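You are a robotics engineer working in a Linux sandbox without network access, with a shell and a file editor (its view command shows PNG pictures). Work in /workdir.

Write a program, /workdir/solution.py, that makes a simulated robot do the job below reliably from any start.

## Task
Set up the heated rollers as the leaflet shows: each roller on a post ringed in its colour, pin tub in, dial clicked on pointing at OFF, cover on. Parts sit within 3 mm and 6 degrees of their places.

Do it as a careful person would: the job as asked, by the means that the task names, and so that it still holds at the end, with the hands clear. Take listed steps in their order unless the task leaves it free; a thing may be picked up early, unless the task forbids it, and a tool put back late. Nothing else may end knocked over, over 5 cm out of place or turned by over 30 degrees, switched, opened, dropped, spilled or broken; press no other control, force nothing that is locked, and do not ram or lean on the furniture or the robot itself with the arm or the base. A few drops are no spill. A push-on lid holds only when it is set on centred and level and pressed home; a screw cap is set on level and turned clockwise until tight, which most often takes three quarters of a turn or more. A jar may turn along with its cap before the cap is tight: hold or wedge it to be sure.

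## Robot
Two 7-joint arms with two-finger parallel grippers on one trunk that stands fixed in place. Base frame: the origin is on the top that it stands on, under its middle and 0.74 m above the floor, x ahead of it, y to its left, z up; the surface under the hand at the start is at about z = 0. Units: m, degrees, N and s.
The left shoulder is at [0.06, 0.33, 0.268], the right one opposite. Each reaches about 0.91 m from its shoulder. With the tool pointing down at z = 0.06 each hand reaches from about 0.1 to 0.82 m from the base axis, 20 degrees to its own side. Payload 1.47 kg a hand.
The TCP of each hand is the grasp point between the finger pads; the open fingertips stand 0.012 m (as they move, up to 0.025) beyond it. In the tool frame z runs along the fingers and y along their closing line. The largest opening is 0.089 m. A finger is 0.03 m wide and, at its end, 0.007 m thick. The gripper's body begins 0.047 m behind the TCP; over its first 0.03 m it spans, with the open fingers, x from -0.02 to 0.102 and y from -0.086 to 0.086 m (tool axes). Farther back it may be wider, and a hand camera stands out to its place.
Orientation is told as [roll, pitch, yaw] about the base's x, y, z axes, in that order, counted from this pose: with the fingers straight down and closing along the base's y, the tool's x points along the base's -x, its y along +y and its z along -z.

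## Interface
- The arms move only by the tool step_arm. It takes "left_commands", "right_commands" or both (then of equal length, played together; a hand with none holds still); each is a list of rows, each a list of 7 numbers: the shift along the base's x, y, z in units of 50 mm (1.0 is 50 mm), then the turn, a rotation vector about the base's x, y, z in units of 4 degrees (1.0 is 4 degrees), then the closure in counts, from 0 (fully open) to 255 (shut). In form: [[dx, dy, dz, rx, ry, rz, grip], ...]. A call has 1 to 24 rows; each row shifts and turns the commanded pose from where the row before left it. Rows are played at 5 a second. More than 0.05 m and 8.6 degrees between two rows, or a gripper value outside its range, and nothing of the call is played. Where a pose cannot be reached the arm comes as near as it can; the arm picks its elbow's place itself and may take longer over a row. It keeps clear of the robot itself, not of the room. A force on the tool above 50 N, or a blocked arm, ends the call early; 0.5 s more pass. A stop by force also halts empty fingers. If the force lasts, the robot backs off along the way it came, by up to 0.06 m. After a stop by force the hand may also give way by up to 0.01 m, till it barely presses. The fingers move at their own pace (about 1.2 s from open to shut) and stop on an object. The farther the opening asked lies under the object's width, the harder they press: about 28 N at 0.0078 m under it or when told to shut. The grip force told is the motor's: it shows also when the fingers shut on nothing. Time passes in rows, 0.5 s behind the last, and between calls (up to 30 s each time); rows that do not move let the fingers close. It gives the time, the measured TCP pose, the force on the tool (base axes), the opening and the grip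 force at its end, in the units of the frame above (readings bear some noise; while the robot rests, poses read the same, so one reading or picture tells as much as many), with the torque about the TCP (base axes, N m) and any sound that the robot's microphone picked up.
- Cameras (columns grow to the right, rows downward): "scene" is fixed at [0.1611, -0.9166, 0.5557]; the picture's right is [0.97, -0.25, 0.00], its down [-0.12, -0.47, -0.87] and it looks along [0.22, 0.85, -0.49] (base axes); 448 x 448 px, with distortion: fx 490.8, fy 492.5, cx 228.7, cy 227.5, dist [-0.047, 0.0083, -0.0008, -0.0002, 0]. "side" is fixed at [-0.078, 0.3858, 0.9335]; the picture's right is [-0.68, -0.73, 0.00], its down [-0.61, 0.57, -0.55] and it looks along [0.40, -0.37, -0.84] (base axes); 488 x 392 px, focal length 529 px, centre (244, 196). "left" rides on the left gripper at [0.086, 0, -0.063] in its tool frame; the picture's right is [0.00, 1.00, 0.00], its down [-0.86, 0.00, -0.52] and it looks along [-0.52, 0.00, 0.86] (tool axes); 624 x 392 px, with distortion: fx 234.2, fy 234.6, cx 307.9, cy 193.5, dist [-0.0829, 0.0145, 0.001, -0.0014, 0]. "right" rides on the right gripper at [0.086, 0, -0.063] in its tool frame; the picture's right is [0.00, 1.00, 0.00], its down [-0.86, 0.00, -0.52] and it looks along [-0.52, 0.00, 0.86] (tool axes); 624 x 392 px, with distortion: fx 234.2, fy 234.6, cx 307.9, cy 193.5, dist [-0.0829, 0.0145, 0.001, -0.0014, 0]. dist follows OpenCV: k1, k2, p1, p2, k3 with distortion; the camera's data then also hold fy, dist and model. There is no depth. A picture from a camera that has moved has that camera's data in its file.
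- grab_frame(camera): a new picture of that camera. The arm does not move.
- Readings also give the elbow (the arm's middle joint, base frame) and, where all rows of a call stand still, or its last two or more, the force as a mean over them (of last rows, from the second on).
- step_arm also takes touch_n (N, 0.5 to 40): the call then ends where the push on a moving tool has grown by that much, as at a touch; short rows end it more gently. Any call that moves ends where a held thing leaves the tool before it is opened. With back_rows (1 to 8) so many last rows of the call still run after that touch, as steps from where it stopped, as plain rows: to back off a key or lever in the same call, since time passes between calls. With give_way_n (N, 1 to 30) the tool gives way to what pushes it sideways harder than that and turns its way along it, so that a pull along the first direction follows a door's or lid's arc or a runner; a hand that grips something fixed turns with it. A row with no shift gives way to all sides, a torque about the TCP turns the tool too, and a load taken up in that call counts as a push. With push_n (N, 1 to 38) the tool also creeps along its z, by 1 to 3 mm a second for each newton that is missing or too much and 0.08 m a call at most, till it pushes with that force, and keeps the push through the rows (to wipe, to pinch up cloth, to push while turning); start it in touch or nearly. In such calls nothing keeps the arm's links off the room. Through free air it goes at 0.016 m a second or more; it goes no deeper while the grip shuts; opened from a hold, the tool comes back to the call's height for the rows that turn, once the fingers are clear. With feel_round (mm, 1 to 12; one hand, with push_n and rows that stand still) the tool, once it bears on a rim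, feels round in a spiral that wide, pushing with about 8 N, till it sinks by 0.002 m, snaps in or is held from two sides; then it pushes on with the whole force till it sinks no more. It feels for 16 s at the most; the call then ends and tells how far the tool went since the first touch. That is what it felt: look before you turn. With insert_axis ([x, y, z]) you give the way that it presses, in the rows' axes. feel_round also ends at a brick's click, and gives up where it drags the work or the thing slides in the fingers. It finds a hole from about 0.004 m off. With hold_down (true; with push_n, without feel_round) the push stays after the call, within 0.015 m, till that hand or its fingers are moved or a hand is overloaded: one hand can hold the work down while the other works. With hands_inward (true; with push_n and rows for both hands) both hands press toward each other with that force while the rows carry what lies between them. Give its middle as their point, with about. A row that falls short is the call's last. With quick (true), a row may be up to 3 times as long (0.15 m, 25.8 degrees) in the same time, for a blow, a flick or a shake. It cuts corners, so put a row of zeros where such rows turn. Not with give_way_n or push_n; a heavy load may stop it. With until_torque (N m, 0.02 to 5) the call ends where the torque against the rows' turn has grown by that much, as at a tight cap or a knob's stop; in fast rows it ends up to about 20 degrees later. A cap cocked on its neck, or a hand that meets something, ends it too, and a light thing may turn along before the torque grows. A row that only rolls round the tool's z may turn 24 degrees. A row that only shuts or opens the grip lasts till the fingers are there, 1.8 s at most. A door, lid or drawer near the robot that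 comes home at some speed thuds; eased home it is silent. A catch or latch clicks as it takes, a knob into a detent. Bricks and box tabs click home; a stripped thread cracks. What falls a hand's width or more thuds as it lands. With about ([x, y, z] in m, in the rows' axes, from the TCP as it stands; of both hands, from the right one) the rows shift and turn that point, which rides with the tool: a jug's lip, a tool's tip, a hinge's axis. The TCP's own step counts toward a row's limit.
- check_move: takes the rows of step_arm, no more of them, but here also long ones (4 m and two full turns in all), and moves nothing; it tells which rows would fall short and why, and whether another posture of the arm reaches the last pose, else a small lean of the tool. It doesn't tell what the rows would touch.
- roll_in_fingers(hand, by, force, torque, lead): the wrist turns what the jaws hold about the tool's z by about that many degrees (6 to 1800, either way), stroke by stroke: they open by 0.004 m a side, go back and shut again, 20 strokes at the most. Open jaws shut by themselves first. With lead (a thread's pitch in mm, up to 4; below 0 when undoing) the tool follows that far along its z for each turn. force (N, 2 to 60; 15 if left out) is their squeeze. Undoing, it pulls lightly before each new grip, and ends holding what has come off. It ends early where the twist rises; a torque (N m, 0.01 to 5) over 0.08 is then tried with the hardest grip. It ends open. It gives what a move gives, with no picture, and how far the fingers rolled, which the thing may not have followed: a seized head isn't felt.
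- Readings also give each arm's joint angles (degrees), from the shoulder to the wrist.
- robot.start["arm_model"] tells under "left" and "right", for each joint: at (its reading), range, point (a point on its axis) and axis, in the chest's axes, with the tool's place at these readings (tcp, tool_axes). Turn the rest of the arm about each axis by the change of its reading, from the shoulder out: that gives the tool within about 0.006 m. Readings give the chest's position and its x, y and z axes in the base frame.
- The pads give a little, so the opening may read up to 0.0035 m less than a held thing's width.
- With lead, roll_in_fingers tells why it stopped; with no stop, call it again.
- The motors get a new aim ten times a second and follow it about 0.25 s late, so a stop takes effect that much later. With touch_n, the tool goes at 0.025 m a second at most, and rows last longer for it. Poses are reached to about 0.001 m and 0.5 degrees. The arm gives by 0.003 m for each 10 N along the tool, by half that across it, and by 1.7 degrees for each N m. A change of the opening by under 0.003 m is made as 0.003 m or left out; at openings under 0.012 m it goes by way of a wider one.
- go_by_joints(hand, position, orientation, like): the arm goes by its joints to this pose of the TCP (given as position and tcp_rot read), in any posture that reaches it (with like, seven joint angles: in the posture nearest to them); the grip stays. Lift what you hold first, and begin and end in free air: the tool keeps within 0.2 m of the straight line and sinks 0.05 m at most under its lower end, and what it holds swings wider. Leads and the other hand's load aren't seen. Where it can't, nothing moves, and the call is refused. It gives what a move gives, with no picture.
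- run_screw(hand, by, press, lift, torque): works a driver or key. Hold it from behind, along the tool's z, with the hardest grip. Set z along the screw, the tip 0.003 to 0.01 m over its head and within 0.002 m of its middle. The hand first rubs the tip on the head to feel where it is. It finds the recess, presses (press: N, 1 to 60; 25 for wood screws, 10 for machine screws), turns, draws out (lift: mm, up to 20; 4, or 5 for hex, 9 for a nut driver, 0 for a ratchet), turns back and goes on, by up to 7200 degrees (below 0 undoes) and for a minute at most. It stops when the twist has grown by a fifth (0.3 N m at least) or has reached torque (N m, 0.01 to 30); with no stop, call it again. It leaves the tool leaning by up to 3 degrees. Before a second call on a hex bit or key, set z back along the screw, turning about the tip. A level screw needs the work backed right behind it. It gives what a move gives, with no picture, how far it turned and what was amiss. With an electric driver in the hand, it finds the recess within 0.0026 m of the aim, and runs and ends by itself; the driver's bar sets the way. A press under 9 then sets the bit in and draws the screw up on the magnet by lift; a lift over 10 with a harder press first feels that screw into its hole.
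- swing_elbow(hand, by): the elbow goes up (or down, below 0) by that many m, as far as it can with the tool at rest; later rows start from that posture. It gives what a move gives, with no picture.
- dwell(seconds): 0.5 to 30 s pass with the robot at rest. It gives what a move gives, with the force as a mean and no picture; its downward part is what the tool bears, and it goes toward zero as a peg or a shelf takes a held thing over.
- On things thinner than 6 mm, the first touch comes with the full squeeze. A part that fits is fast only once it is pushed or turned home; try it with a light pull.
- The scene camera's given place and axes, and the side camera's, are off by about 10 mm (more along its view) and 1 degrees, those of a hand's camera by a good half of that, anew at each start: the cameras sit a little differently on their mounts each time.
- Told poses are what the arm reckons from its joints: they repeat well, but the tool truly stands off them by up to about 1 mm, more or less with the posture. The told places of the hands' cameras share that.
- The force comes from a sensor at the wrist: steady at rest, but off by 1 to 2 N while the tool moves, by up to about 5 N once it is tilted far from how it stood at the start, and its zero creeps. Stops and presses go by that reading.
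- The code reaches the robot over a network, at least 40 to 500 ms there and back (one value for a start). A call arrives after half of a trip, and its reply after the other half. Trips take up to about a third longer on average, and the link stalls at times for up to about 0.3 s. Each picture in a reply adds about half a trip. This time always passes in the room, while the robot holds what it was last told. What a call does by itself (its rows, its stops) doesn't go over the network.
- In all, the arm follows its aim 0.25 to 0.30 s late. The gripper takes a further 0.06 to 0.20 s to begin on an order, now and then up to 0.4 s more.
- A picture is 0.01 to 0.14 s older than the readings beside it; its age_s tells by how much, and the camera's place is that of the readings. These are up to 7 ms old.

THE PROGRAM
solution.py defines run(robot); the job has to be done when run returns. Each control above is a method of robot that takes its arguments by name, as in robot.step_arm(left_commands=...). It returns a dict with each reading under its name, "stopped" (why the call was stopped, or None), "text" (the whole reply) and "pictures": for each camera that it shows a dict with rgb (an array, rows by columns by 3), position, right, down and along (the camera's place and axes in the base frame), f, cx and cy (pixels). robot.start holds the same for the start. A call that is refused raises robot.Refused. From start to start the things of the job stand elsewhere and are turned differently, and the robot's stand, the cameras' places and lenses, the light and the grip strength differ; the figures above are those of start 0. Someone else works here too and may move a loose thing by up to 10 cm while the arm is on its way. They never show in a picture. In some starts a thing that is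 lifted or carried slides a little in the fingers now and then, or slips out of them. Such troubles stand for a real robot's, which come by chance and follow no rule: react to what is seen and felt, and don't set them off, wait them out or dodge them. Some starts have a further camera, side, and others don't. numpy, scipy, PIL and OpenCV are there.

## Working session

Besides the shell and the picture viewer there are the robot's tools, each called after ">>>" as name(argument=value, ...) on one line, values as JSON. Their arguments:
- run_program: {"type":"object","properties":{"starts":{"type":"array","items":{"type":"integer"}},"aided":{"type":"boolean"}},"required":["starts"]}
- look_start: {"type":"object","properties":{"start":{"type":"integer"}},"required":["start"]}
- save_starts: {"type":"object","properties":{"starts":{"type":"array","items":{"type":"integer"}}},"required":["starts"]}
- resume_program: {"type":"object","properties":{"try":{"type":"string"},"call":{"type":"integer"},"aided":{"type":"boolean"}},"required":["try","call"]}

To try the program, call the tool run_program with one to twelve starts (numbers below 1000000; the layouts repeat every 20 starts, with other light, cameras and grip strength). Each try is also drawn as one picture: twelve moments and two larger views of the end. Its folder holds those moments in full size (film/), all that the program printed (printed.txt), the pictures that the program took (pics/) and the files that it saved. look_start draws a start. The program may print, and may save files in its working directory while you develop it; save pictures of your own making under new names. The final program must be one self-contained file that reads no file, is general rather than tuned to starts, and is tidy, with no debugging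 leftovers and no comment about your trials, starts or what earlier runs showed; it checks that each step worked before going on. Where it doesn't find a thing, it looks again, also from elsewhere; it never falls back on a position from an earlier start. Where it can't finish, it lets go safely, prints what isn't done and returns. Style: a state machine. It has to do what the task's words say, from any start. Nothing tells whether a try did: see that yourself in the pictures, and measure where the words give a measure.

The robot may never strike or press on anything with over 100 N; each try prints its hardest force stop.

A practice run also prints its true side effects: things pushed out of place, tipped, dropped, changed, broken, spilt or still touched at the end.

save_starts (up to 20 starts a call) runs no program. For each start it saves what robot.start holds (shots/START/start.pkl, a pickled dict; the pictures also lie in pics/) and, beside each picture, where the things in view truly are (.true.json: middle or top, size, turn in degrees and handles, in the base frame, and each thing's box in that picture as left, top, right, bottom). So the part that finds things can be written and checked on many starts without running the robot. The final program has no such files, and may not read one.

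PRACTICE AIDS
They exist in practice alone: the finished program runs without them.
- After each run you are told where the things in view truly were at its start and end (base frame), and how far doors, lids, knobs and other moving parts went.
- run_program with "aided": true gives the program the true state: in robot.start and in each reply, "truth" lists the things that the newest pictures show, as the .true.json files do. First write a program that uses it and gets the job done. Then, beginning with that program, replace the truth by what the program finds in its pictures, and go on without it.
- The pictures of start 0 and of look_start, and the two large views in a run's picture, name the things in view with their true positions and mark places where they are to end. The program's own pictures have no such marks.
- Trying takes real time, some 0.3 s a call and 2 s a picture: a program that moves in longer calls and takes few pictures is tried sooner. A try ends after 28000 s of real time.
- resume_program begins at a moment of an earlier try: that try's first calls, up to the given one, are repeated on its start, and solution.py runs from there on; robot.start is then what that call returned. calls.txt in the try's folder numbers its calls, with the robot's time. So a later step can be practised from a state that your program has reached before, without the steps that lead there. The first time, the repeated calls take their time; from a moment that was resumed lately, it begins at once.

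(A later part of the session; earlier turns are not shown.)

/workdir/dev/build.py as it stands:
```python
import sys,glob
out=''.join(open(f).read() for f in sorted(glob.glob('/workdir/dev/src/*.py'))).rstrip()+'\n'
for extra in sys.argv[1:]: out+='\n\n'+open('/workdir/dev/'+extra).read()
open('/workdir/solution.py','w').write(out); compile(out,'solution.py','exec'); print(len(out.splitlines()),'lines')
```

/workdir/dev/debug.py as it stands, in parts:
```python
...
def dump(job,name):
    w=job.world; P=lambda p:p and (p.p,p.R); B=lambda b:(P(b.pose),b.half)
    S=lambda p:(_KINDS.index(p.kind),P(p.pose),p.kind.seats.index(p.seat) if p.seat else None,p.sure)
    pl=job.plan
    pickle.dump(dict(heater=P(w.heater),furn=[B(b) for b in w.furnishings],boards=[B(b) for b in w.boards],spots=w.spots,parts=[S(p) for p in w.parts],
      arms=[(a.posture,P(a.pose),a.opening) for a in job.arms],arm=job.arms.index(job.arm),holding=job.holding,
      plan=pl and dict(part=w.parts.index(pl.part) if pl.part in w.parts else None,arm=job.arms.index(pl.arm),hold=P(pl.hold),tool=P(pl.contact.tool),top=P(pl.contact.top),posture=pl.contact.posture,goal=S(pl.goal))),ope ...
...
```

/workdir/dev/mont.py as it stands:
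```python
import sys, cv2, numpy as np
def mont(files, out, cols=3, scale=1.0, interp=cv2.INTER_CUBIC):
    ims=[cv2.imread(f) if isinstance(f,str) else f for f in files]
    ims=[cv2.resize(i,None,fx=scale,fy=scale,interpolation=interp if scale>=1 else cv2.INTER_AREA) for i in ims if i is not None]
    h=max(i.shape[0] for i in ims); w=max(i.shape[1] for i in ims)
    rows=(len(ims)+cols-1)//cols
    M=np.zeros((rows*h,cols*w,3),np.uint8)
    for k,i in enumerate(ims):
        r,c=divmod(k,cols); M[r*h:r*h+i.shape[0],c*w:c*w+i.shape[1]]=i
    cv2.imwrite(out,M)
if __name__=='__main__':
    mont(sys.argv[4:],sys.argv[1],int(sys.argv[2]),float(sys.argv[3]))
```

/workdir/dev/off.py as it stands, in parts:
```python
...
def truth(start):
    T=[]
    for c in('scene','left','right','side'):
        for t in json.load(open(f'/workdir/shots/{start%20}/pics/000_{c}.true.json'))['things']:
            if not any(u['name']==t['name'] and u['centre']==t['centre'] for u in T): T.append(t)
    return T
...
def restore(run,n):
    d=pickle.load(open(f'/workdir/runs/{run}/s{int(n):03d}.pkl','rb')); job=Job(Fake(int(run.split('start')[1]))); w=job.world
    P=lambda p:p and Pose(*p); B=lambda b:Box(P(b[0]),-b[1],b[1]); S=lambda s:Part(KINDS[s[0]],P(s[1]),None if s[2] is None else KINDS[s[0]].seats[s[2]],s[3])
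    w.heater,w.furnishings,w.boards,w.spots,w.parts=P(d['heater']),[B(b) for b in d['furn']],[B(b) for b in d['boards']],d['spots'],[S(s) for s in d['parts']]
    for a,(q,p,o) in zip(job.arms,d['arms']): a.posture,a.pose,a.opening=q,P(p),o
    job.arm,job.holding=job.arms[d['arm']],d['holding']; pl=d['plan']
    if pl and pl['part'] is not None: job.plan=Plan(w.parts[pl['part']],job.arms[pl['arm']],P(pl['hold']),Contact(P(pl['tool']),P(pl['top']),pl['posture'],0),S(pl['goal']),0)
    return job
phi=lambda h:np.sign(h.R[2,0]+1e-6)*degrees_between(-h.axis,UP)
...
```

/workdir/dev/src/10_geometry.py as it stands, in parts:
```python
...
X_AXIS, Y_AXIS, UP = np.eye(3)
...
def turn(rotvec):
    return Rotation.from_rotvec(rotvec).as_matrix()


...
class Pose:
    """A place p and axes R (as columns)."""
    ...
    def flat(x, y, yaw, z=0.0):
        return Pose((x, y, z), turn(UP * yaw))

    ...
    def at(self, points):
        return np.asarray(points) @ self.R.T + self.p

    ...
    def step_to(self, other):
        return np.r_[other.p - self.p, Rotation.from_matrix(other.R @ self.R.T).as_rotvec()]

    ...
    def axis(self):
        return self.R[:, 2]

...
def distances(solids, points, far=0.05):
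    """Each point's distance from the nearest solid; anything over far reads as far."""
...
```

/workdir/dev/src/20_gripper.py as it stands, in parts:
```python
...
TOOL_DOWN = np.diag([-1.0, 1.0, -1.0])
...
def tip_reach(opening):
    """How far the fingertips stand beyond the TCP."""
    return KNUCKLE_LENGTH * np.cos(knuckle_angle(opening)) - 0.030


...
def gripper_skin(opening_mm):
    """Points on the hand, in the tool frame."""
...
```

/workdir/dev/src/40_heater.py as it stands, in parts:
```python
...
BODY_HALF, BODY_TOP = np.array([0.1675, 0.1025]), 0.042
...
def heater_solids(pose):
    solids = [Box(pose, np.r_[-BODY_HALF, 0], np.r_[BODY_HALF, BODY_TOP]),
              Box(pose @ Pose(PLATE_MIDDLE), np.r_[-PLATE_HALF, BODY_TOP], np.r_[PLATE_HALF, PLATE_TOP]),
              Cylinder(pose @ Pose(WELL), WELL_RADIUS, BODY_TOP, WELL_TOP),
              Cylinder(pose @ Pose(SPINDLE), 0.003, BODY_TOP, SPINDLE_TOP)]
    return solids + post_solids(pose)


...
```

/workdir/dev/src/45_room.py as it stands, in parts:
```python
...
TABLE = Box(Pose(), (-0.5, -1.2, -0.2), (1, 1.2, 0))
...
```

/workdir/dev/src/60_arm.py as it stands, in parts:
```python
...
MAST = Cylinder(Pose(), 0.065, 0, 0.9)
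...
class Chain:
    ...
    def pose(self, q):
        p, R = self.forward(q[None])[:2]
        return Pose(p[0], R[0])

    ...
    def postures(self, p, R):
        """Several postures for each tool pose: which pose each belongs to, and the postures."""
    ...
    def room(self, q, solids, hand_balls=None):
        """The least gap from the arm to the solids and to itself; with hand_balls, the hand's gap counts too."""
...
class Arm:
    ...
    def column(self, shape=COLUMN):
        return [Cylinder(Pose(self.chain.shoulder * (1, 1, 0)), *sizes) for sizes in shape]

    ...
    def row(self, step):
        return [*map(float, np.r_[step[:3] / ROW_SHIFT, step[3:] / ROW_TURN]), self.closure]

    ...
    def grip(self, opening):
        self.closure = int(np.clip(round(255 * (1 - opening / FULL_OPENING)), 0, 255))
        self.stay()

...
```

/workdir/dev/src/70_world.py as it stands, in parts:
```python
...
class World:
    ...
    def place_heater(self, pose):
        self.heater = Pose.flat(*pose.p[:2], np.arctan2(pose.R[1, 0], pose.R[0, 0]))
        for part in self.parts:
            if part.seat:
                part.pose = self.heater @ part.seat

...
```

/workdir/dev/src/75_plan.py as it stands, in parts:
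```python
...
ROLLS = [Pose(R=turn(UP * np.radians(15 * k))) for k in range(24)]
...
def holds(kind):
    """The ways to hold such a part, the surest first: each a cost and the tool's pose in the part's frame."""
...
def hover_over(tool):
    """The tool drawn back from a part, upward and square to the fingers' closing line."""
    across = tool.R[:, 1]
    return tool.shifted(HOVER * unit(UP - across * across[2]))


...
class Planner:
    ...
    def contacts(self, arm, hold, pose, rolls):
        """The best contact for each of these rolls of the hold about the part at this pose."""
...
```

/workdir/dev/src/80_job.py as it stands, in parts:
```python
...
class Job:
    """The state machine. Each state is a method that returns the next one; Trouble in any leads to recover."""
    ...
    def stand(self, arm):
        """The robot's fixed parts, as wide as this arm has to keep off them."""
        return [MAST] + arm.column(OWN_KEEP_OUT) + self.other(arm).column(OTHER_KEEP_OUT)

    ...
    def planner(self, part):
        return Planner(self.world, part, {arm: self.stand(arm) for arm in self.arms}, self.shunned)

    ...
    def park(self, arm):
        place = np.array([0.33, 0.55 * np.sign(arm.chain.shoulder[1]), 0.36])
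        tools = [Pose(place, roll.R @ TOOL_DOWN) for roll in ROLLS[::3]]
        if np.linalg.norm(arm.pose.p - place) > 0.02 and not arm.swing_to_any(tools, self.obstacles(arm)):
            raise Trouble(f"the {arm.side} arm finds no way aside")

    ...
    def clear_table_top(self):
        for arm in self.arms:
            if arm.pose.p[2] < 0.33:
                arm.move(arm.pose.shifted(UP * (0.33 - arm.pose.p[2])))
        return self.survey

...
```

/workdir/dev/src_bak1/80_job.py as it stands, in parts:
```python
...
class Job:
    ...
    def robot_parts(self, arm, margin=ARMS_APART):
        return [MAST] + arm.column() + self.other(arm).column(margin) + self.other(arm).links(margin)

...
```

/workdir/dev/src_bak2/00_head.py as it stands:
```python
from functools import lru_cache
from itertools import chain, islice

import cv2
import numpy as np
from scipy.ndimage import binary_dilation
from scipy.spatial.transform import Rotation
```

```bash
cd /workdir/dev; for s in 5 7; do grep "PLAN" ../runs/015_start$s/log.txt | cut -c1-130 | head -12; done
```

```text
[94] PLAN pink roller [0.4211 0.2992 0.0081] tilt 0 left phi 0 cost 0.5 seat
[164] PLAN pink roller [0.3735 0.1636 0.0081] tilt 0 left phi 0 cost 0.4 seat
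[219] PLAN purple roller [0.2456 0.2462 0.0081] tilt 0 left phi 15 cost 1.6 [0.39  0.27  0.008]
[256] PLAN purple roller [0.39  0.27  0.008] tilt 0 left phi 0 cost 0.0 [0.39  0.27  0.008]
[288] PLAN purple roller [0.39  0.27  0.008] tilt 0 left phi 0 cost 0.0 [0.39  0.27  0.008]
[320] PLAN purple roller [0.39  0.27  0.008] tilt 0 left phi 0 cost 0.0 [0.39  0.27  0.008]
[352] PLAN purple roller [0.39  0.27  0.008] tilt 0 left phi 0 cost 0.0 [0.39  0.27  0.008]
[384] PLAN purple roller [0.39  0.27  0.008] tilt 0 left phi 0 cost 0.0 [0.39  0.27  0.008]
[415] PLAN purple roller [0.39  0.27  0.008] tilt 0 left phi 0 cost 0.0 [0.39  0.27  0.008]
[447] PLAN purple roller [0.39  0.27  0.008] tilt 0 left phi 0 cost 0.0 [0.39  0.27  0.008]
[478] PLAN purple roller [0.39  0.27  0.008] tilt 0 left phi 0 cost 0.0 [0.39  0.27  0.008]
[510] PLAN purple roller [0.39  0.27  0.008] tilt 0 left phi 0 cost 0.0 [0.39  0.27  0.008]
[79] PLAN pink roller [0.2732 0.4356 0.008 ] tilt 0 left phi 15 cost 1.7 seat
[144] PLAN pink roller [0.4221 0.4507 0.008 ] tilt 0 left phi 0 cost 0.5 seat
[179] PLAN pink roller [0.3399 0.3187 0.008 ] tilt 0 left phi 0 cost 0.8 seat
[213] PLAN purple roller [0.4291 0.3957 0.008 ] tilt 0 left phi 0 cost 1.0 seat
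[248] PLAN purple roller [0.427  0.2307 0.0079] tilt 0 left phi 0 cost 0.4 seat
[282] PLAN purple roller [0.2583 0.3844 0.008 ] tilt 0 left phi 15 cost 1.6 seat
[321] PLAN teal roller [0.3982 0.3337 0.008 ] tilt 0 left phi 0 cost 0.3 [0.51 0.39 0.  ]
[356] PLAN teal roller [0.51 0.39 0.  ] tilt 0 left phi 0 cost 0.0 [0.51 0.39 0.  ]
[387] PLAN teal roller [0.51 0.39 0.  ] tilt 0 left phi 0 cost 0.0 [0.51 0.39 0.  ]
[419] PLAN teal roller [0.51 0.39 0.  ] tilt 0 left phi 0 cost 0.0 [0.51 0.39 0.  ]
[451] PLAN teal roller [0.51 0.39 0.  ] tilt 0 left phi 0 cost 0.0 [0.51 0.39 0.  ]
[483] PLAN teal roller [0.51 0.39 0.  ] tilt 0 left phi 0 cost 0.0 [0.51 0.39 0.  ]
```

```bash
cd /workdir/dev; grep "LOOK" ../runs/015_start2/log.txt | grep "^\[\(267\|384\)\]"; grep "PLAN\|examine " ../runs/015_start2/log.txt | head -8 | cut -c1-150; ./lg 015_start2 210 266 "LOOK\|seated?" | cut -c1-220 | head -30; grep "^\[272\]" ../runs/015_start2/log.txt | head -1 | cut -c1-900
```

```text
[267] LOOK 28 left look
[384] LOOK 43 left look
[83] PLAN pink roller [0.422  0.3499 0.008 ] tilt 0 left phi 0 cost 0.5 seat
[151] PLAN pink roller [0.3582 0.1912 0.0081] tilt 0 left phi 0 cost 0.5 seat
[189] STATE examine s018
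[196] examine [ 0.5 -0.5] [np.float64(0.96), np.float64(0.96)]
[196] PLAN pink roller [0.2208 0.3858 0.019 ] tilt 90 left phi 75 cost 7.7 [0.54 0.21 0.  ]
[223] PLAN pink roller [0.2208 0.3858 0.019 ] tilt 90 left phi -75 cost 8.1 [0.574 0.21  0.019]
[253] PLAN pink roller [0.2208 0.3858 0.019 ] tilt 90 left phi 90 cost 8.6 [0.574 0.21  0.019]
[337] STATE examine s029
[210]   go_b l 0  [-0.0107, 0.7412, 0.3367] [-0.2, -0.2, -173.1] F [-0.2, 0.0, 0.2] w 0.0476 [-96, -12, -3, 112, -1, 80, -92]  {'like_off': 3.9}
[212]   go_b l 0  [0.0048, 0.8723, 0.4126] [-20.8, -53.3, 147.2] F [-0.1, -0.4, 0.0] w 0.0476 [-97, -16, 6, 125, -53, 31, -97]  {'like_off': 3.4}
[215]   go_b l 0  [0.2632, 0.7633, 0.3201] [28.2, -51.4, 30.2] F [-0.3, -0.2, 0.1] w 0.0476 [-98, -20, 16, 138, -105, -20, -101]  {'like_off': 2.7}
[215] REFUSED go_by_joints {'hand': 'left', 'position': [0.18330763758684612, 0.4174304277451071, 0.19505444897188332], 'orientation': [-15.504293931797944, -14.480363772
[215] REFUSED go_by_joints {'hand': 'left', 'position': [0.18330763758684612, 0.4174304277451071, 0.19505444897188332], 'orientation': [-15.504293931797944, -14.480363772
[217]   go_b l 0  [0.0024, 0.8736, 0.4135] [-13.1, -55.3, 138.1] F [-0.5, -0.3, -0.3] w 0.0476 [-95, -16, 4, 125, -54, 31, -102]  {'like_off': 4.3}
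[219]   go_b l 0  [-0.0136, 0.7413, 0.3363] [-0.2, 0.0, 175.9] F [-0.4, -0.1, -0.2] w 0.0476 [-96, -12, -4, 112, -1, 80, -104]  {'like_off': 4.5}
[221]   go_b l 0  [0.0026, 0.8724, 0.4117] [-10.4, -55.1, 134.5] F [-0.1, -0.1, -0.3] w 0.0476 [-97, -16, 6, 125, -52, 31, -105]  {'like_off': 3.9}
[223]   go_b l 0  [0.2635, 0.7625, 0.3195] [32.0, -49.5, 25.5] F [-0.2, -0.2, -0.6] w 0.0476 [-98, -20, 16, 138, -105, -19, -104]  {'like_off': 2.8}
[223] REFUSED go_by_joints {'hand': 'left', 'position': [0.18330763758684612, 0.4174304277451071, 0.19505444897188332], 'orientation': [-15.504293931797944, -14.480363772
[223] SHUN
[223] STATE choose s021
[223] PLAN pink roller [0.2208 0.3858 0.019 ] tilt 90 left phi -75 cost 8.1 [0.574 0.21  0.019]
[223] STATE approach s022
[228] REFUSED go_by_joints {'hand': 'left', 'position': [0.18330763758684612, 0.4174304277451071, 0.19505444897188332], 'orientation': [15.504293931797939, 14.48036377245
[231]   go_b l 0  [0.0012, 0.8732, 0.4135] [-49.5, -31.1, -171.3] F [-0.6, -0.4, 0.0] w 0.0476 [-99, -16, 8, 125, -53, 31, -60]  {'like_off': 0.7}
[232]   go_b l 0  [-0.0141, 0.7405, 0.3355] [0.0, 0.2, -95.4] F [0.0, -0.4, -0.2] w 0.0476 [-99, -12, -1, 112, 0, 80, -15]  {'like_off': 1.1}
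[234]   go_b l 0  [0.0021, 0.8719, 0.412] [-50.1, 29.4, -125.5] F [-0.2, 0.0, -0.2] w 0.0476 [-98, -16, 7, 125, -52, 31, 14]  {'like_off': 2.4}
[236]   go_b l 0  [0.263, 0.762, 0.3195] [-51.1, 28.7, 176.1] F [-0.6, -0.7, -0.3] w 0.0476 [-100, -21, 17, 138, -104, -20, 44]  {'like_off': 1.0}
[236] REFUSED go_by_joints {'hand': 'left', 'position': [0.18330763758684612, 0.4174304277451071, 0.19505444897188332], 'orientation': [15.504293931797939, 14.48036377245
[236] REFUSED go_by_joints {'hand': 'left', 'position': [0.18330763758684612, 0.4174304277451071, 0.19505444897188332], 'orientation': [15.504293931797939, 14.48036377245
[239]   go_b l 0  [-0.0017, 0.8718, 0.4131] [-23.2, 52.8, -85.9] F [-0.2, -0.6, -0.5] w 0.0476 [-98, -16, 6, 125, -53, 30, 51]  {'like_off': 2.5}
[241]   go_b l 0  [-0.0195, 0.7393, 0.3358] [0.1, -0.1, -20.9] F [0.0, -0.1, -0.3] w 0.0476 [-96, -12, -4, 112, -1, 80, 59]  {'like_off': 4.8}
[243]   go_b l 0  [-0.0024, 0.8717, 0.4116] [-6.5, 55.5, -65.0] F [-0.6, -0.4, -0.2] w 0.0476 [-98, -16, 7, 125, -52, 31, 64]  {'like_off': 2.9}
[245]   go_b l 0  [0.2613, 0.7635, 0.3195] [-37.3, 46.1, -161.5] F [0.1, -0.3, -0.4] w 0.0476 [-101, -21, 17, 138, -104, -20, 69]  {'like_off': 1.4}
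[245] REFUSED go_by_joints {'hand': 'left', 'position': [0.18330763758684612, 0.4174304277451071, 0.19505444897188332], 'orientation': [15.504293931797939, 14.48036377245
[245] REFUSED go_by_joints {'hand': 'left', 'position': [0.18330763758684612, 0.4174304277451071, 0.19505444897188332], 'orientation': [15.504293931797939, 14.48036377245
[247]   go_b l 0  [-0.0038, 0.8724, 0.4126] [3.4, 56.3, -53.1] F [-0.4, 0.0, 0.2] w 0.0476 [-99, -16, 7, 125, -53, 30, 71]  {'like_off': 1.8}
[249]   go_b l 0  [-0.0204, 0.7388, 0.3355] [0.2, 0.0, -8.1] F [-0.1, -0.1, -0.2] w 0.0476 [-101, -12, 0, 112, 0, 80, 71]  {'like_off': 0.3}
[251]   go_b l 0  [-0.0039, 0.8707, 0.411] [6.0, 55.9, -50.3] F [-0.3, -0.4, 0.0] w 0.0476 [-100, -17, 8, 126, -52, 30, 72]  {'like_off': 1.1}
[272]   step l 13 {'touch_n': 4} [0.1888, 0.3963, 0.0357] [0.0, -0.2, -17.8] F [-0.2, -0.2, -0.3] w 0.0476  stopped in row 13 (left hand): the force on the tool changed by as much as was asked; the commanded pose now lies on the row's line, as far along as the tool got {'stopped in row 13 (left hand)': "the force on the tool changed by as much as was asked; the commanded pose now lies on the row's line, as far along as the tool got"}
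```

```bash
cd /workdir/dev; cat > why.py <<'E'
from off import *
from collections import Counter
def why(job,part,arms=None,verbose=True):
    P=job.planner(part); k=part.kind
    for arm in arms or job.arms:
        C=Counter(); ok=[]
        for hc,hold in holds(k):
            for roll in k.grips:
                tool=part.pose@ROLLS[roll]@hold
                if abs(tool.R[2,1])>0.42 or tool.axis[2]>0.1: continue
                skin=tool.at(P.skin)
                if distances(P.floor,skin[skin[:,2]<BODY_TOP+0.003]).min(initial=1)<0.0023: C['floor']+=1; continue
                back=hover_over(tool).p-tool.p; S=np.concatenate([skin+s for s in (0*back,0.4*back,back,back+0.05*UP,back+0.1*UP)])
                g=[distances(x,S,0.012).min() for x in (P.solids,P.robot_parts[arm])]
                if g[1]<=0.002: C['robot']+=1; continue
                if g[0]<=0.002: C['things']+=1; continue
                o,q=arm.chain.postures(tool.p[None],tool.R[None])
                if not len(q): C['noIK']+=1; continue
                c=P.contacts(arm,hold,part.pose,[roll])
                if not c:
                    r=arm.chain.room(q,P.solids+P.robot_parts[arm]+P.floor).max()
                    C['armroom' if r<0.005 else 'follow']+=1; continue
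                for x in c.values(): ok.append((round(hc+x.cost,1),round(phi(hold)),roll,round(180-tool.tilt),np.degrees(x.posture).round().astype(int).tolist()))
        print(arm.side,dict(C),len(ok)); 
        for x in sorted(ok)[:4]: print('   ',x)
def near(job): return sorted([p for p in job.world.parts if not p.seat],key=lambda p:min(np.linalg.norm((p.pose.at(UP*p.kind.height/2)-a.chain.shoulder)[:2]) for a in job.arms))
if __name__=='__main__':
    for run,s in (('015_start5',17),('015_start7',41),('015_start2',20)):
        while True:
            job=restore(run,s)
            if not job.holding: break
            s+=1
        part=near(job)[0]; print(run,part.kind.name,part.pose.at(UP*part.kind.height/2),part.pose.axis); why(job,part)
E
OMP_NUM_THREADS=1 python why.py
```

```text
015_start5 pink roller [0.1906 0.3286 0.0191] [-0.9487  0.3163  0.0003]
right {'floor': 190, 'robot': 116} 0
left {'floor': 190, 'robot': 100, 'things': 16} 0
015_start7 purple roller [0.1255 0.2515 0.034 ] [ 0. -0.  1.]
right {'robot': 756, 'floor': 636} 0
left {'robot': 739, 'things': 17, 'floor': 636} 0
015_start2 pink roller [0.1884 0.3962 0.019 ] [-0.9517  0.307  -0.    ]
right {'floor': 190, 'robot': 116} 0
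left {'floor': 190, 'robot': 62, 'follow': 4, 'things': 40} 10
    (np.float64(6.9), 75, 1, 21, [-102, -25, 27, 152, -154, -70, -108])
    (np.float64(7.6), -75, 13, 21, [-102, -25, 27, 152, -154, -70, 72])
    (np.float64(7.6), 105, 0, 15, [17, -27, -25, 153, 162, -68, -13])
    (np.float64(7.7), 90, 0, 0, [41, -50, -36, 157, 151, -70, 9])
```

```bash
cd /workdir/dev; cat > t23.py <<'E'
from off import *
for s in range(20):
    T=truth(s); H=[t for t in T if t['name']=='roller heater'][0]; out=[]
    n=sum('hair roller' in t['name'] for t in T)
    for t in T:
        if any(w in t['name'] for w in('hair roller','tub','dial')):
            c=np.array(t['centre']); r=min(np.hypot(c[0]-.06,c[1]-y) for y in(.33,-.33))
            if r<0.19: out.append('%s r%.3f %s t%d y%d'%(t['name'][:4],r,c[:2],t['tilt'],t['yaw']))
    print(s,n,'H',H['centre'][:2],H['yaw'],' | '.join(out))
E
python t23.py
```

```text
0 11 H [0.275, -0.077] -144.0 purp r0.179 [0.234 0.287] t0 y-10 | pin  r0.185 [ 0.245 -0.331] t0 y-90
1 11 H [0.343, -0.087] -87.0 pin  r0.185 [ 0.245 -0.331] t0 y-90
2 11 H [0.283, -0.063] 167.0 pink r0.144 [0.188 0.397] t90 y72 | pin  r0.180 [ 0.233 -0.279] t0 y-97
3 11 H [0.262, -0.154] -4.0 pink r0.141 [0.178 0.252] t89 y-91
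4 11 H [0.275, -0.138] 0.0 pink r0.138 [0.189 0.281] t90 y-84
5 11 H [0.282, -0.145] -7.0 pink r0.131 [0.191 0.33 ] t89 y69
6 11 H [0.326, -0.076] 79.0 pin  r0.185 [ 0.245 -0.331] t0 y-90
7 11 H [0.256, 0.04] -90.0 purp r0.102 [0.125 0.251] t0 y-55
8 11 H [0.338, -0.185] -88.0 purp r0.187 [0.191 0.197] t89 y90
9 11 H [0.297, -0.096] -165.0 purp r0.169 [0.168 0.2  ] t0 y-18 | pin  r0.185 [ 0.245 -0.331] t0 y-90
10 11 H [0.29, -0.125] -90.0 pink r0.177 [0.237 0.318] t0 y-66 | pin  r0.138 [ 0.194 -0.365] t0 y-3
11 11 H [0.295, -0.092] -14.0 purp r0.129 [0.183 0.291] t89 y88
12 11 H [0.34, -0.128] -95.0 
13 11 H [0.282, -0.067] 3.0 pink r0.181 [0.238 0.365] t0 y-143 | pin  r0.179 [ 0.236 -0.363] t0 y171
14 11 H [0.236, -0.073] -95.0 pink r0.149 [0.208 0.35 ] t0 y-90 | purp r0.155 [0.208 0.284] t0 y-90 | purp r0.184 [0.104 0.151] t0 y-166 | pin  r0.125 [ 0.173 -0.383] t0 y129 | heat r0.167 [ 0.17  -0.456] t0 y-101
15 11 H [0.299, -0.071] -177.0 pin  r0.163 [ 0.223 -0.318] t0 y-47
16 11 H [0.296, 0.022] -83.0 purp r0.158 [0.208 0.384] t0 y-90 | purp r0.087 [0.048 0.244] t0 y50 | pin  r0.167 [ 0.195 -0.231] t0 y-90 | heat r0.134 [ 0.172 -0.404] t0 y149
17 11 H [0.285, 0.018] -96.0 purp r0.170 [0.227 0.298] t0 y35
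18 11 H [0.278, 0.033] 158.0 purp r0.135 [0.187 0.284] t89 y-84 | heat r0.182 [ 0.232 -0.271] t0 y164
19 11 H [0.386, 0.026] 92.0 heat r0.187 [ 0.247 -0.343] t0 y-43
```

```bash
cd /workdir/dev; ls -t | head -40 | tr '\n' ' '; echo; ls ../runs | tr '\n' ' '; for r in 007 008 009; do for f in ../runs/${r}*/printed.txt; do echo "== $f"; head -c 1800 $f; done; done
```

```text
t23.py why.py lg cal3_012_start0.pkl ed.py t20.py t22.py debug.py src_bak2 t21.py probe_ref.py t9.py off.py o1.txt o2.txt cal3_005_start4.pkl cal3_010_start17.pkl cal3_005_start3.pkl cal3_010_start16.pkl cal3_004_start2.pkl cal3_010_start13.pkl cal3_005_start1.pkl cal3_004_start14.pkl cal3_004_start5.pkl cal3_004_start0.pkl src_bak1 t19.py t17.py t18.py t16.py src order.py t15.py sh.py world_004_start14.pkl world_004_start5.pkl world_004_start2.pkl world_005_start1.pkl world_005_start4.pkl world_004_start0.pkl 
002_start0 003_start0 004_start0 004_start14 004_start2 004_start5 005_start1 005_start3 005_start4 006_start17 007_start17 008_start13 008_start16 008_start17 009_start17 010_start13 010_start16 010_start17 011_start17 012_start0 012_start13 012_start17 013_start13 014_start17 015_start1 015_start2 015_start3 015_start4 015_start5 015_start7 == ../runs/007_start17/printed.txt
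insert: the pink roller does not go home
not done
== ../runs/008_start13/printed.txt
approach: there is no way to the pin tub
not done
== ../runs/008_start16/printed.txt
approach: there is no way to the pin tub
not done
== ../runs/008_start17/printed.txt
approach: there is no way to the pin tub
not done
== ../runs/009_start17/printed.txt
right [-37. -25.  -2. 119.  -1.  86. -83.]
0.243 -0.229 0.205 11 REFUSED room 0.031 [ 72  24   0  89   0  67 -97] left hand would fall short: row 11 (row 11: the arm would meet the other arm; short by 0.029 m and 5.0 degrees; no clear posture reaches the last pose from here; it does with the tool turned by [-12.0, 8.0, 0.0] degrees about the base axes)
0.243 -0.229 0.205 101 REFUSED room 0.040 [72 24  0 89  0 67 -7] left hand would fall short: row 11 (row 11: the arm would meet the other arm; short by 0.005 m and 1.0 degrees; no clear posture reaches the last pose from here; it does with the tool turned by [-15.0, -3.0, 0.0] degrees about the base axes)
0.243 -0.229 0.25 11 REFUSED room 0.031 [ 72  23   0  83   0  74 -97] left hand would fall short: row 11 (row 11: the arm would meet the other arm; short by 0.014 m and 2.0 degrees; no clear posture reaches the last pose from here; it does with the tool turned by [-12.0, 8.0, 0.0] degrees about the base axes)
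0.243 -0.229 0.25 101 OK room 0.040 [72 23  0 83  0 74 -7] 
0.243 -0.229 0.3 11 OK room 0.041 [ 72  23   0  75   0  82 -97] 
0.243 -0.229 0.3 101 OK room 0.041 [72 23  0 75  0 82 -7] 
0.243 -0.15 0.205 11 OK room 0.057 [  69    9    0  109    0   61 -100] 
0.243 -0.15 0.205 101 OK room 0.057 [ 69   9   0 109   0  61 -10] 
0.28 -0.229 0.205 11 OK room 0.054 [  68   27    0   85    0   68 -100] 
0.28 -0.229 0.205 101 OK room 0.054 [ 69  27   0  85   0  68 -10] 
0.32 -0.229 0.205 11 OK room 0.051 [  65   30    0   80    0   70 -104] 
0.32 -0.229 0.205 101 OK room 0.051 [ 65  30   0  80   0  70 -14] 
0.2 -0.15 0.205 11 OK room 0.034 [ 74   7   0 112   0  61 -95] 
0.2 -0.15 0.205 101 OK room 0.034 [ 74   7   0 112   0  61  -5] 
0.17 -0.1 0.205 11 OK room 0.023 [ 76  -3   0 125   0  59 -93] 
0.17 -0.1 0.205 101 OK room 0.
```

```bash
cd /workdir/dev; cat > probe_or.py <<'E'
import pickle,re
def run(robot):
    job=Job(robot); y=robot.start['left_position'][1]
    T=robot.start['truth']; H=[t for t in T if t['name']=='roller heater'][0]
    job.world.place_heater(Pose.flat(*H['centre'][:2],np.radians(H['yaw'])))
    c=(0.125,0.251) if abs(H['yaw']+90)<2 else (0.048,0.244)
    job.clear_table_top()
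    for a in job.arms: job.park(a); a.grip(0.040)
    solids=heater_solids(job.world.heater)+[MAST,TABLE]+job.arms[0].column()+job.arms[1].column()
    skin=gripper_skin(40); out=[]; tip=tip_reach(0.032)
    for arm in job.arms:
        for tilt in (15,30,45,60,75,90,-15,-30,-45,-60):
            for az in range(0,360,15):
                for bite in (0.008,0.002):
                    R=turn(UP*np.radians(az))@turn(Y_AXIS*np.radians(tilt))@TOOL_DOWN
                    tool=Pose(np.r_[c,0.058]+R[:,2]*(bite-tip),R); S=tool.at(skin)
                    gap=distances(solids,S).min()
                    if gap<0.003: continue
                    o,q=arm.chain.postures(tool.p[None],tool.R[None])
                    if not len(q): continue
                    room=arm.chain.room(q,solids)
                    if room.max()<0: continue
                    text=robot.check_move(**{arm.side+'_commands':[arm.row(arm.pose.step_to(tool))]})['text']
                    out.append(dict(side=arm.side,tilt=tilt,az=az,bite=bite,gap=gap,keep=distances(job.stand(arm),S).min(),room=room.max(),q=q[room.argmax()],text=text,p=tool.p,R=tool.R))
    pickle.dump(out,open('oracle.pkl','wb')); print(len(out))
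E
python build.py probe_or.py
```

```text
2071 lines
```

>>> run_program(starts=[7,16], aided=true)

```text
start 7: the program ran to its end; ended at 31 s after 160 calls; force stops 0; side effects: none; picture: runs/016_start7/film.png
truly, at the start (base frame, m): roller heater middle [0.256, 0.04, 0.051], turned -90.0 degrees; pink hair roller middle [0.422, 0.45, 0.042], turned -90.0 degrees; pink hair roller middle [0.34, 0.318, 0.042], turned -90.0 degrees; pink hair roller middle [0.273, 0.435, 0.042], turned -92.0 degrees; purple hair roller middle [0.429, 0.395, 0.042], turned -173.0 degrees; purple hair roller middle [0.427, 0.23, 0.042], turned 20.0 degrees; purple hair roller middle [0.258, 0.384, 0.042], turned -90.0 degrees; purple hair roller middle [0.125, 0.251, 0.034], turned -55.0 degrees; teal hair roller middle [0.398, 0.333, 0.042], turned -81.0 degrees; teal hair roller middle [0.34, 0.45, 0.042], turned -90.0 degrees; teal hair roller middle [0.346, 0.273, 0.042], turned 86.0 degrees; teal hair roller middle [0.35, 0.388, 0.042], turned 127.0 degrees; pin tub middle [0.208, -0.186, 0.031], turned -110.0 degrees; roller cover middle [0.399, -0.301, 0.065], turned -90.0 degrees; heat dial middle [0.26, -0.365, 0.017], turned -164.0 degrees; roller set leaflet middle [0.602, 0.06, 0.133], turned -85.0 degrees
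truly, at the end (base frame, m): roller heater middle [0.256, 0.04, 0.051], turned -90.0 degrees; pink hair roller middle [0.422, 0.45, 0.042], turned -90.0 degrees; pink hair roller middle [0.34, 0.318, 0.042], turned -90.0 degrees; pink hair roller middle [0.273, 0.435, 0.042], turned -92.0 degrees; purple hair roller middle [0.429, 0.395, 0.042], turned -173.0 degrees; purple hair roller middle [0.427, 0.23, 0.042], turned 20.0 degrees; purple hair roller middle [0.258, 0.384, 0.042], turned -90.0 degrees; purple hair roller middle [0.125, 0.251, 0.034], turned -55.0 degrees; teal hair roller middle [0.398, 0.333, 0.042], turned -81.0 degrees; teal hair roller middle [0.34, 0.45, 0.042], turned -90.0 degrees; teal hair roller middle [0.346, 0.273, 0.042], turned 86.0 degrees; teal hair roller middle [0.35, 0.388, 0.042], turned 127.0 degrees; pin tub middle [0.208, -0.186, 0.031], turned -110.0 degrees; roller cover middle [0.399, -0.301, 0.065], turned -90.0 degrees; heat dial middle [0.26, -0.365, 0.017], turned -164.0 degrees; pink t-shirt middle [0.388, 0.631, 0.048], its own corners (two of the hem, then the upper outer ends) [[0.38, 0.725, 0.008], [0.407, 0.621, 0.006], [0.259, 0.711, 0.016], [0.448, 0.7, 0.005]], the middle of its top edge [0.356, 0.52, 0.008], 12% lying open
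154

start 16: the program ran to its end; ended at 46 s after 133 calls; force stops 0; side effects: none; picture: runs/016_start16/film.png
truly, at the start (base frame, m): roller heater middle [0.296, 0.022, 0.051], turned -83.0 degrees; pink hair roller middle [0.339, 0.456, 0.042], turned 99.0 degrees; pink hair roller middle [0.29, 0.318, 0.042], turned -90.0 degrees; pink hair roller middle [0.208, 0.45, 0.042], turned -90.0 degrees; purple hair roller middle [0.389, 0.375, 0.042], turned 97.0 degrees; purple hair roller middle [0.372, 0.252, 0.042], turned -90.0 degrees; purple hair roller middle [0.208, 0.384, 0.042], turned -90.0 degrees; purple hair roller middle [0.048, 0.244, 0.034], turned 50.0 degrees; teal hair roller middle [0.372, 0.318, 0.042], turned -90.0 degrees; teal hair roller middle [0.264, 0.449, 0.042], turned 55.0 degrees; teal hair roller middle [0.309, 0.233, 0.042], turned 149.0 degrees; teal hair roller middle [0.275, 0.399, 0.042], turned 16.0 degrees; pin tub middle [0.195, -0.231, 0.033], turned -90.0 degrees; roller cover middle [0.349, -0.301, 0.065], turned -90.0 degrees; heat dial middle [0.172, -0.404, 0.017], turned 149.0 degrees; lid board middle [0.307, -0.301, 0.004], turned -90.0 degrees
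truly, at the end (base frame, m): roller heater middle [0.296, 0.022, 0.051], turned -83.0 degrees; pink hair roller middle [0.339, 0.456, 0.042], turned 99.0 degrees; pink hair roller middle [0.29, 0.318, 0.042], turned -90.0 degrees; pink hair roller middle [0.208, 0.45, 0.042], turned -90.0 degrees; purple hair roller middle [0.389, 0.375, 0.042], turned 97.0 degrees; purple hair roller middle [0.372, 0.252, 0.042], turned -90.0 degrees; purple hair roller middle [0.208, 0.384, 0.042], turned -90.0 degrees; purple hair roller middle [0.048, 0.244, 0.034], turned 50.0 degrees; teal hair roller middle [0.372, 0.318, 0.042], turned -90.0 degrees; teal hair roller middle [0.264, 0.449, 0.042], turned 55.0 degrees; teal hair roller middle [0.309, 0.233, 0.042], turned 149.0 degrees; teal hair roller middle [0.275, 0.399, 0.042], turned 16.0 degrees; pin tub middle [0.195, -0.231, 0.033], turned -90.0 degrees; roller cover middle [0.349, -0.301, 0.065], turned -90.0 degrees; heat dial middle [0.172, -0.404, 0.017], turned 149.0 degrees; pink t-shirt middle [0.338, 0.631, 0.048], its own corners (two of the hem, then the upper outer ends) [[0.329, 0.725, 0.008], [0.357, 0.621, 0.006], [0.209, 0.712, 0.016], [0.397, 0.7, 0.005]], the middle of its top edge [0.305, 0.521, 0.008], 12% lying open
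128
```

```bash
cd /workdir/dev; wc -l src/*.py; ls; cat src/00_head.py src/10_geometry.py src/20_gripper.py
```

```text
     8 src/00_head.py
   156 src/10_geometry.py
    59 src/20_gripper.py
   318 src/30_view.py
   130 src/40_heater.py
    72 src/45_room.py
   336 src/50_parts.py
   278 src/60_arm.py
   100 src/70_world.py
   163 src/75_plan.py
   424 src/80_job.py
  2044 total
base.py
build.py
cal2_004_start0.pkl
cal2_004_start14.pkl
cal2_004_start2.pkl
cal2_004_start5.pkl
cal2_005_start1.pkl
cal2_005_start3.pkl
cal2_005_start4.pkl
cal3_004_start0.pkl
cal3_004_start14.pkl
cal3_004_start2.pkl
cal3_004_start5.pkl
cal3_005_start1.pkl
cal3_005_start3.pkl
cal3_005_start4.pkl
cal3_010_start13.pkl
cal3_010_start16.pkl
cal3_010_start17.pkl
cal3_012_start0.pkl
cal_0.pkl
cal_14.pkl
cal_2.pkl
cal_5.pkl
debug.py
dims.py
ed.py
go.py
h.pkl
kin.py
lg
mont.py
o1.txt
o2.txt
off.py
order.py
probe_or.py
probe_ref.py
probe_survey.py
sh.py
src
src_bak1
src_bak2
t1.py
t10.py
t11.py
t12.py
t13.py
t14.py
t15.py
t16.py
t17.py
t18.py
t19.py
t2.py
t20.py
t21.py
t22.py
t23.py
t3.py
t4.py
t5.py
t6.py
t7.py
t8.py
t9.py
vis0.py
why.py
world_004_start0.pkl
world_004_start14.pkl
world_004_start2.pkl
world_004_start5.pkl
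world_005_start1.pkl
world_005_start3.pkl
world_005_start4.pkl
from functools import lru_cache, partial
from itertools import chain, islice

import cv2
import numpy as np
from scipy.ndimage import binary_dilation
from scipy.spatial.transform import Rotation

# ---------------------------------------------------------------- geometry

X_AXIS, Y_AXIS, UP = np.eye(3)


def unit(v):
    v = np.asarray(v, float)
    return v / np.maximum(np.linalg.norm(v, axis=-1, keepdims=True), 1e-12)


def turn(rotvec):
    return Rotation.from_rotvec(rotvec).as_matrix()


def turn_between(a, b):
    """The shortest rotation that takes the unit vector a to b."""
    axis = np.cross(a, b)
    angle = np.arctan2(np.linalg.norm(axis), a @ b)
    if np.linalg.norm(axis) < 1e-9:
        axis = np.cross(a, np.eye(3)[np.argmin(np.abs(a))])
    return turn(unit(axis) * angle)


def degrees_between(a, b):
    return float(np.degrees(np.arccos(np.clip(unit(a) @ unit(b), -1, 1))))


def circle(count):
    angle = (np.arange(count) + 0.5) * 2 * np.pi / count
    return np.c_[np.cos(angle), np.sin(angle), np.zeros(count)]


def grid(*axes):
    return np.stack(np.meshgrid(*axes, indexing="ij"), -1).reshape(-1, len(axes))


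class Pose:
    """A place p and axes R (as columns)."""

    def __init__(self, p=(0, 0, 0), R=np.eye(3)):
        self.p = np.array(p, float)
        self.R = np.array(R, float)

    @staticmethod
    def flat(x, y, yaw, z=0.0):
        return Pose((x, y, z), turn(UP * yaw))

    def __matmul__(self, other):
        return Pose(self.at(other.p), self.R @ other.R)

    def at(self, points):
        return np.asarray(points) @ self.R.T + self.p

    def local(self, points):
        return (np.asarray(points) - self.p) @ self.R

    def inverse(self):
        return Pose(-self.p @ self.R, self.R.T)

    def shifted(self, by):
        return Pose(self.p + by, self.R)

    def nudged(self, step):
        """Shifted by step[:3] and turned about its own place by step[3:]."""
        return Pose(self.p + step[:3], turn(step[3:6]) @ self.R)

    def step_to(self, other):
        return np.r_[other.p - self.p, Rotation.from_matrix(other.R @ self.R.T).as_rotvec()]

    @property
    def axis(self):
        return self.R[:, 2]

    @property
    def tilt(self):
        return degrees_between(self.axis, UP)


def outside_distance(excess):
    """Signed distance of a box-like solid from the excess over each of its half sizes."""
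    return np.linalg.norm(np.maximum(excess, 0), axis=-1) + np.minimum(excess.max(-1), 0)


class Box:
    def __init__(self, frame, low, high):
        self.half = (np.array(high) - low) / 2
        self.pose = frame @ Pose((np.array(high) + low) / 2)
        self.radius = np.linalg.norm(self.half)

    def distance(self, points):
        return outside_distance(np.abs(self.pose.local(points)) - self.half)

    def corners(self):
        return self.pose.at(grid(*[(-h, h) for h in self.half]))

    def skin(self, spacing):
        counts = np.ceil(2 * self.half / spacing).astype(int) + 1
        points = grid(*[np.linspace(-h, h, n) for h, n in zip(self.half, counts)])
        return self.pose.at(points[(np.abs(points) > self.half - 1e-9).any(1)])


class Cylinder:
    """Stands along its frame's z axis, from low to high."""

    def __init__(self, frame, radius, low, high):
        self.half = np.array([radius, (high - low) / 2])
        self.pose = frame @ Pose(UP * (high + low) / 2)
        self.radius = np.linalg.norm(self.half)

    def distance(self, points):
        q = self.pose.local(points)
        return outside_distance(np.stack([np.hypot(q[..., 0], q[..., 1]), np.abs(q[..., 2])], -1) - self.half)

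    def corners(self):
        rim = circle(20) * self.half[0]
        return self.pose.at(np.r_[rim - UP * self.half[1], rim + UP * self.half[1]])

    def skin(self, spacing):
        rim = circle(int(2 * np.pi * self.half[0] / spacing) + 4) * self.half[0]
        levels = np.linspace(-self.half[1], self.half[1], int(2 * self.half[1] / spacing) + 2)
        return self.pose.at(np.concatenate([rim + UP * z for z in levels] + [np.outer(levels[[0, -1]], UP)]))


def rod(start, end, radius):
    length = np.linalg.norm(end - start)
    return Cylinder(Pose(start, turn_between(UP, (end - start) / length)), radius, 0, length)


def distances(solids, points, far=0.05):
    """Each point's distance from the nearest solid; anything over far reads as far."""
    flat = points.reshape(-1, 3)
    nearest = np.full(len(flat), far)
    if len(flat):
        low, high = flat.min(0), flat.max(0)
        squares = (flat ** 2).sum(1)
        for solid in solids:
            centre, reach = solid.pose.p, solid.radius + far
            if np.linalg.norm(centre - np.clip(centre, low, high)) < reach:
                near = np.flatnonzero(squares - 2 * flat @ centre < reach ** 2 - centre @ centre)
                nearest[near] = np.minimum(nearest[near], solid.distance(flat[near]))
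    return nearest.reshape(points.shape[:-1])


def solve_robust(misfit, start, prior, scale, rounds=4):
    """Gauss-Newton that ignores misfits far over scale; prior(x) gives misfits in standard deviations."""
    x = np.array(start, float)
    for _ in range(rounds):
        r, s = misfit(x), prior(x)
        steps = np.eye(len(x)) * 1e-5
        J = np.stack([misfit(x + d) - r for d in steps], 1) / 1e-5
        S = np.stack([prior(x + d) - s for d in steps], 1) / 1e-5
        w = 1 / (1 + (r / scale) ** 2) ** 2
        x -= np.linalg.solve(J.T @ (J * w[:, None]) + S.T @ S, J.T @ (w * r) + S.T @ s)
    return x


# ---------------------------------------------------------------- the gripper's shape

FULL_OPENING = 0.089
TOOL_DOWN = np.diag([-1.0, 1.0, -1.0])
KNUCKLE_LENGTH = 0.055


def knuckle_angle(opening):
    return np.arcsin((opening / 2 - 0.009) / KNUCKLE_LENGTH)


def tip_reach(opening):
    """How far the fingertips stand beyond the TCP."""
    return KNUCKLE_LENGTH * np.cos(knuckle_angle(opening)) - 0.030


def link_bar(start, end, half_width, half_thickness):
    start, end = np.r_[0, start], np.r_[0, end]
    frame = Pose(start, turn_between(UP, unit(end - start)))
    low = np.array([-half_width, -half_thickness, -0.003])
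    return Box(frame, low, -low + UP * np.linalg.norm(end - start))


def finger_solids(opening):
    """Both fingers with their links, in the tool frame."""
    y, tip = opening / 2, tip_reach(opening)
    swing = knuckle_angle(opening) + np.radians(40)
    hub = np.array([0.035, -0.091])
    bulge = hub + 0.047 * np.array([np.sin(swing), np.cos(swing)])
    inner, outer = np.array([y + 0.011, tip - 0.046]), np.array([y + 0.026, tip - 0.061])
    one = [Box(Pose(), (-0.016, y, tip - 0.040), (0.016, y + 0.007, tip)),
           Box(Pose(), (-0.008, y + 0.007, tip - 0.045), (0.008, y + 0.0135, tip - 0.009)),
           link_bar(inner, (0.020, -0.076), 0.015, 0.008),
           link_bar(inner, outer, 0.007, 0.008),
           link_bar(outer, bulge, 0.006, 0.006),
           link_bar(bulge, hub, 0.006, 0.006)]
    other_side = Pose(R=turn(UP * np.pi))
    return one + [Box(other_side @ box.pose, -box.half, box.half) for box in one]


PALM_SOLIDS = [Box(Pose(), (-0.016, -0.038, -0.062), (0.016, 0.038, -0.047)),
               Box(Pose(), (-0.022, -0.052, -0.085), (0.022, 0.052, -0.062)),
               Box(Pose(), (-0.032, -0.052, -0.110), (0.032, 0.052, -0.085))]
WRIST_SOLIDS = [Cylinder(Pose(), 0.043, -0.180, -0.110),
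                Box(Pose(), (-0.062, -0.016, -0.135), (-0.030, 0.016, -0.085)),
                Box(Pose(), (0.070, -0.014, -0.082), (0.104, 0.014, -0.047)),
                rod(np.array([0.086, 0, -0.068]), np.array([0.030, 0, -0.135]), 0.007)]


@lru_cache(maxsize=None)
def gripper_skin(opening_mm):
    """Points on the hand, in the tool frame."""
    fingers = finger_solids(opening_mm / 1000)
    tips = [box.skin(0.0055) for box in fingers[0:2] + fingers[6:8]]
    rest = [solid.skin(0.016) for solid in fingers[2:6] + fingers[8:] + PALM_SOLIDS + WRIST_SOLIDS]
    points = np.concatenate(tips + rest)
    return points[distances(PALM_SOLIDS + WRIST_SOLIDS, points) > -0.002]
```

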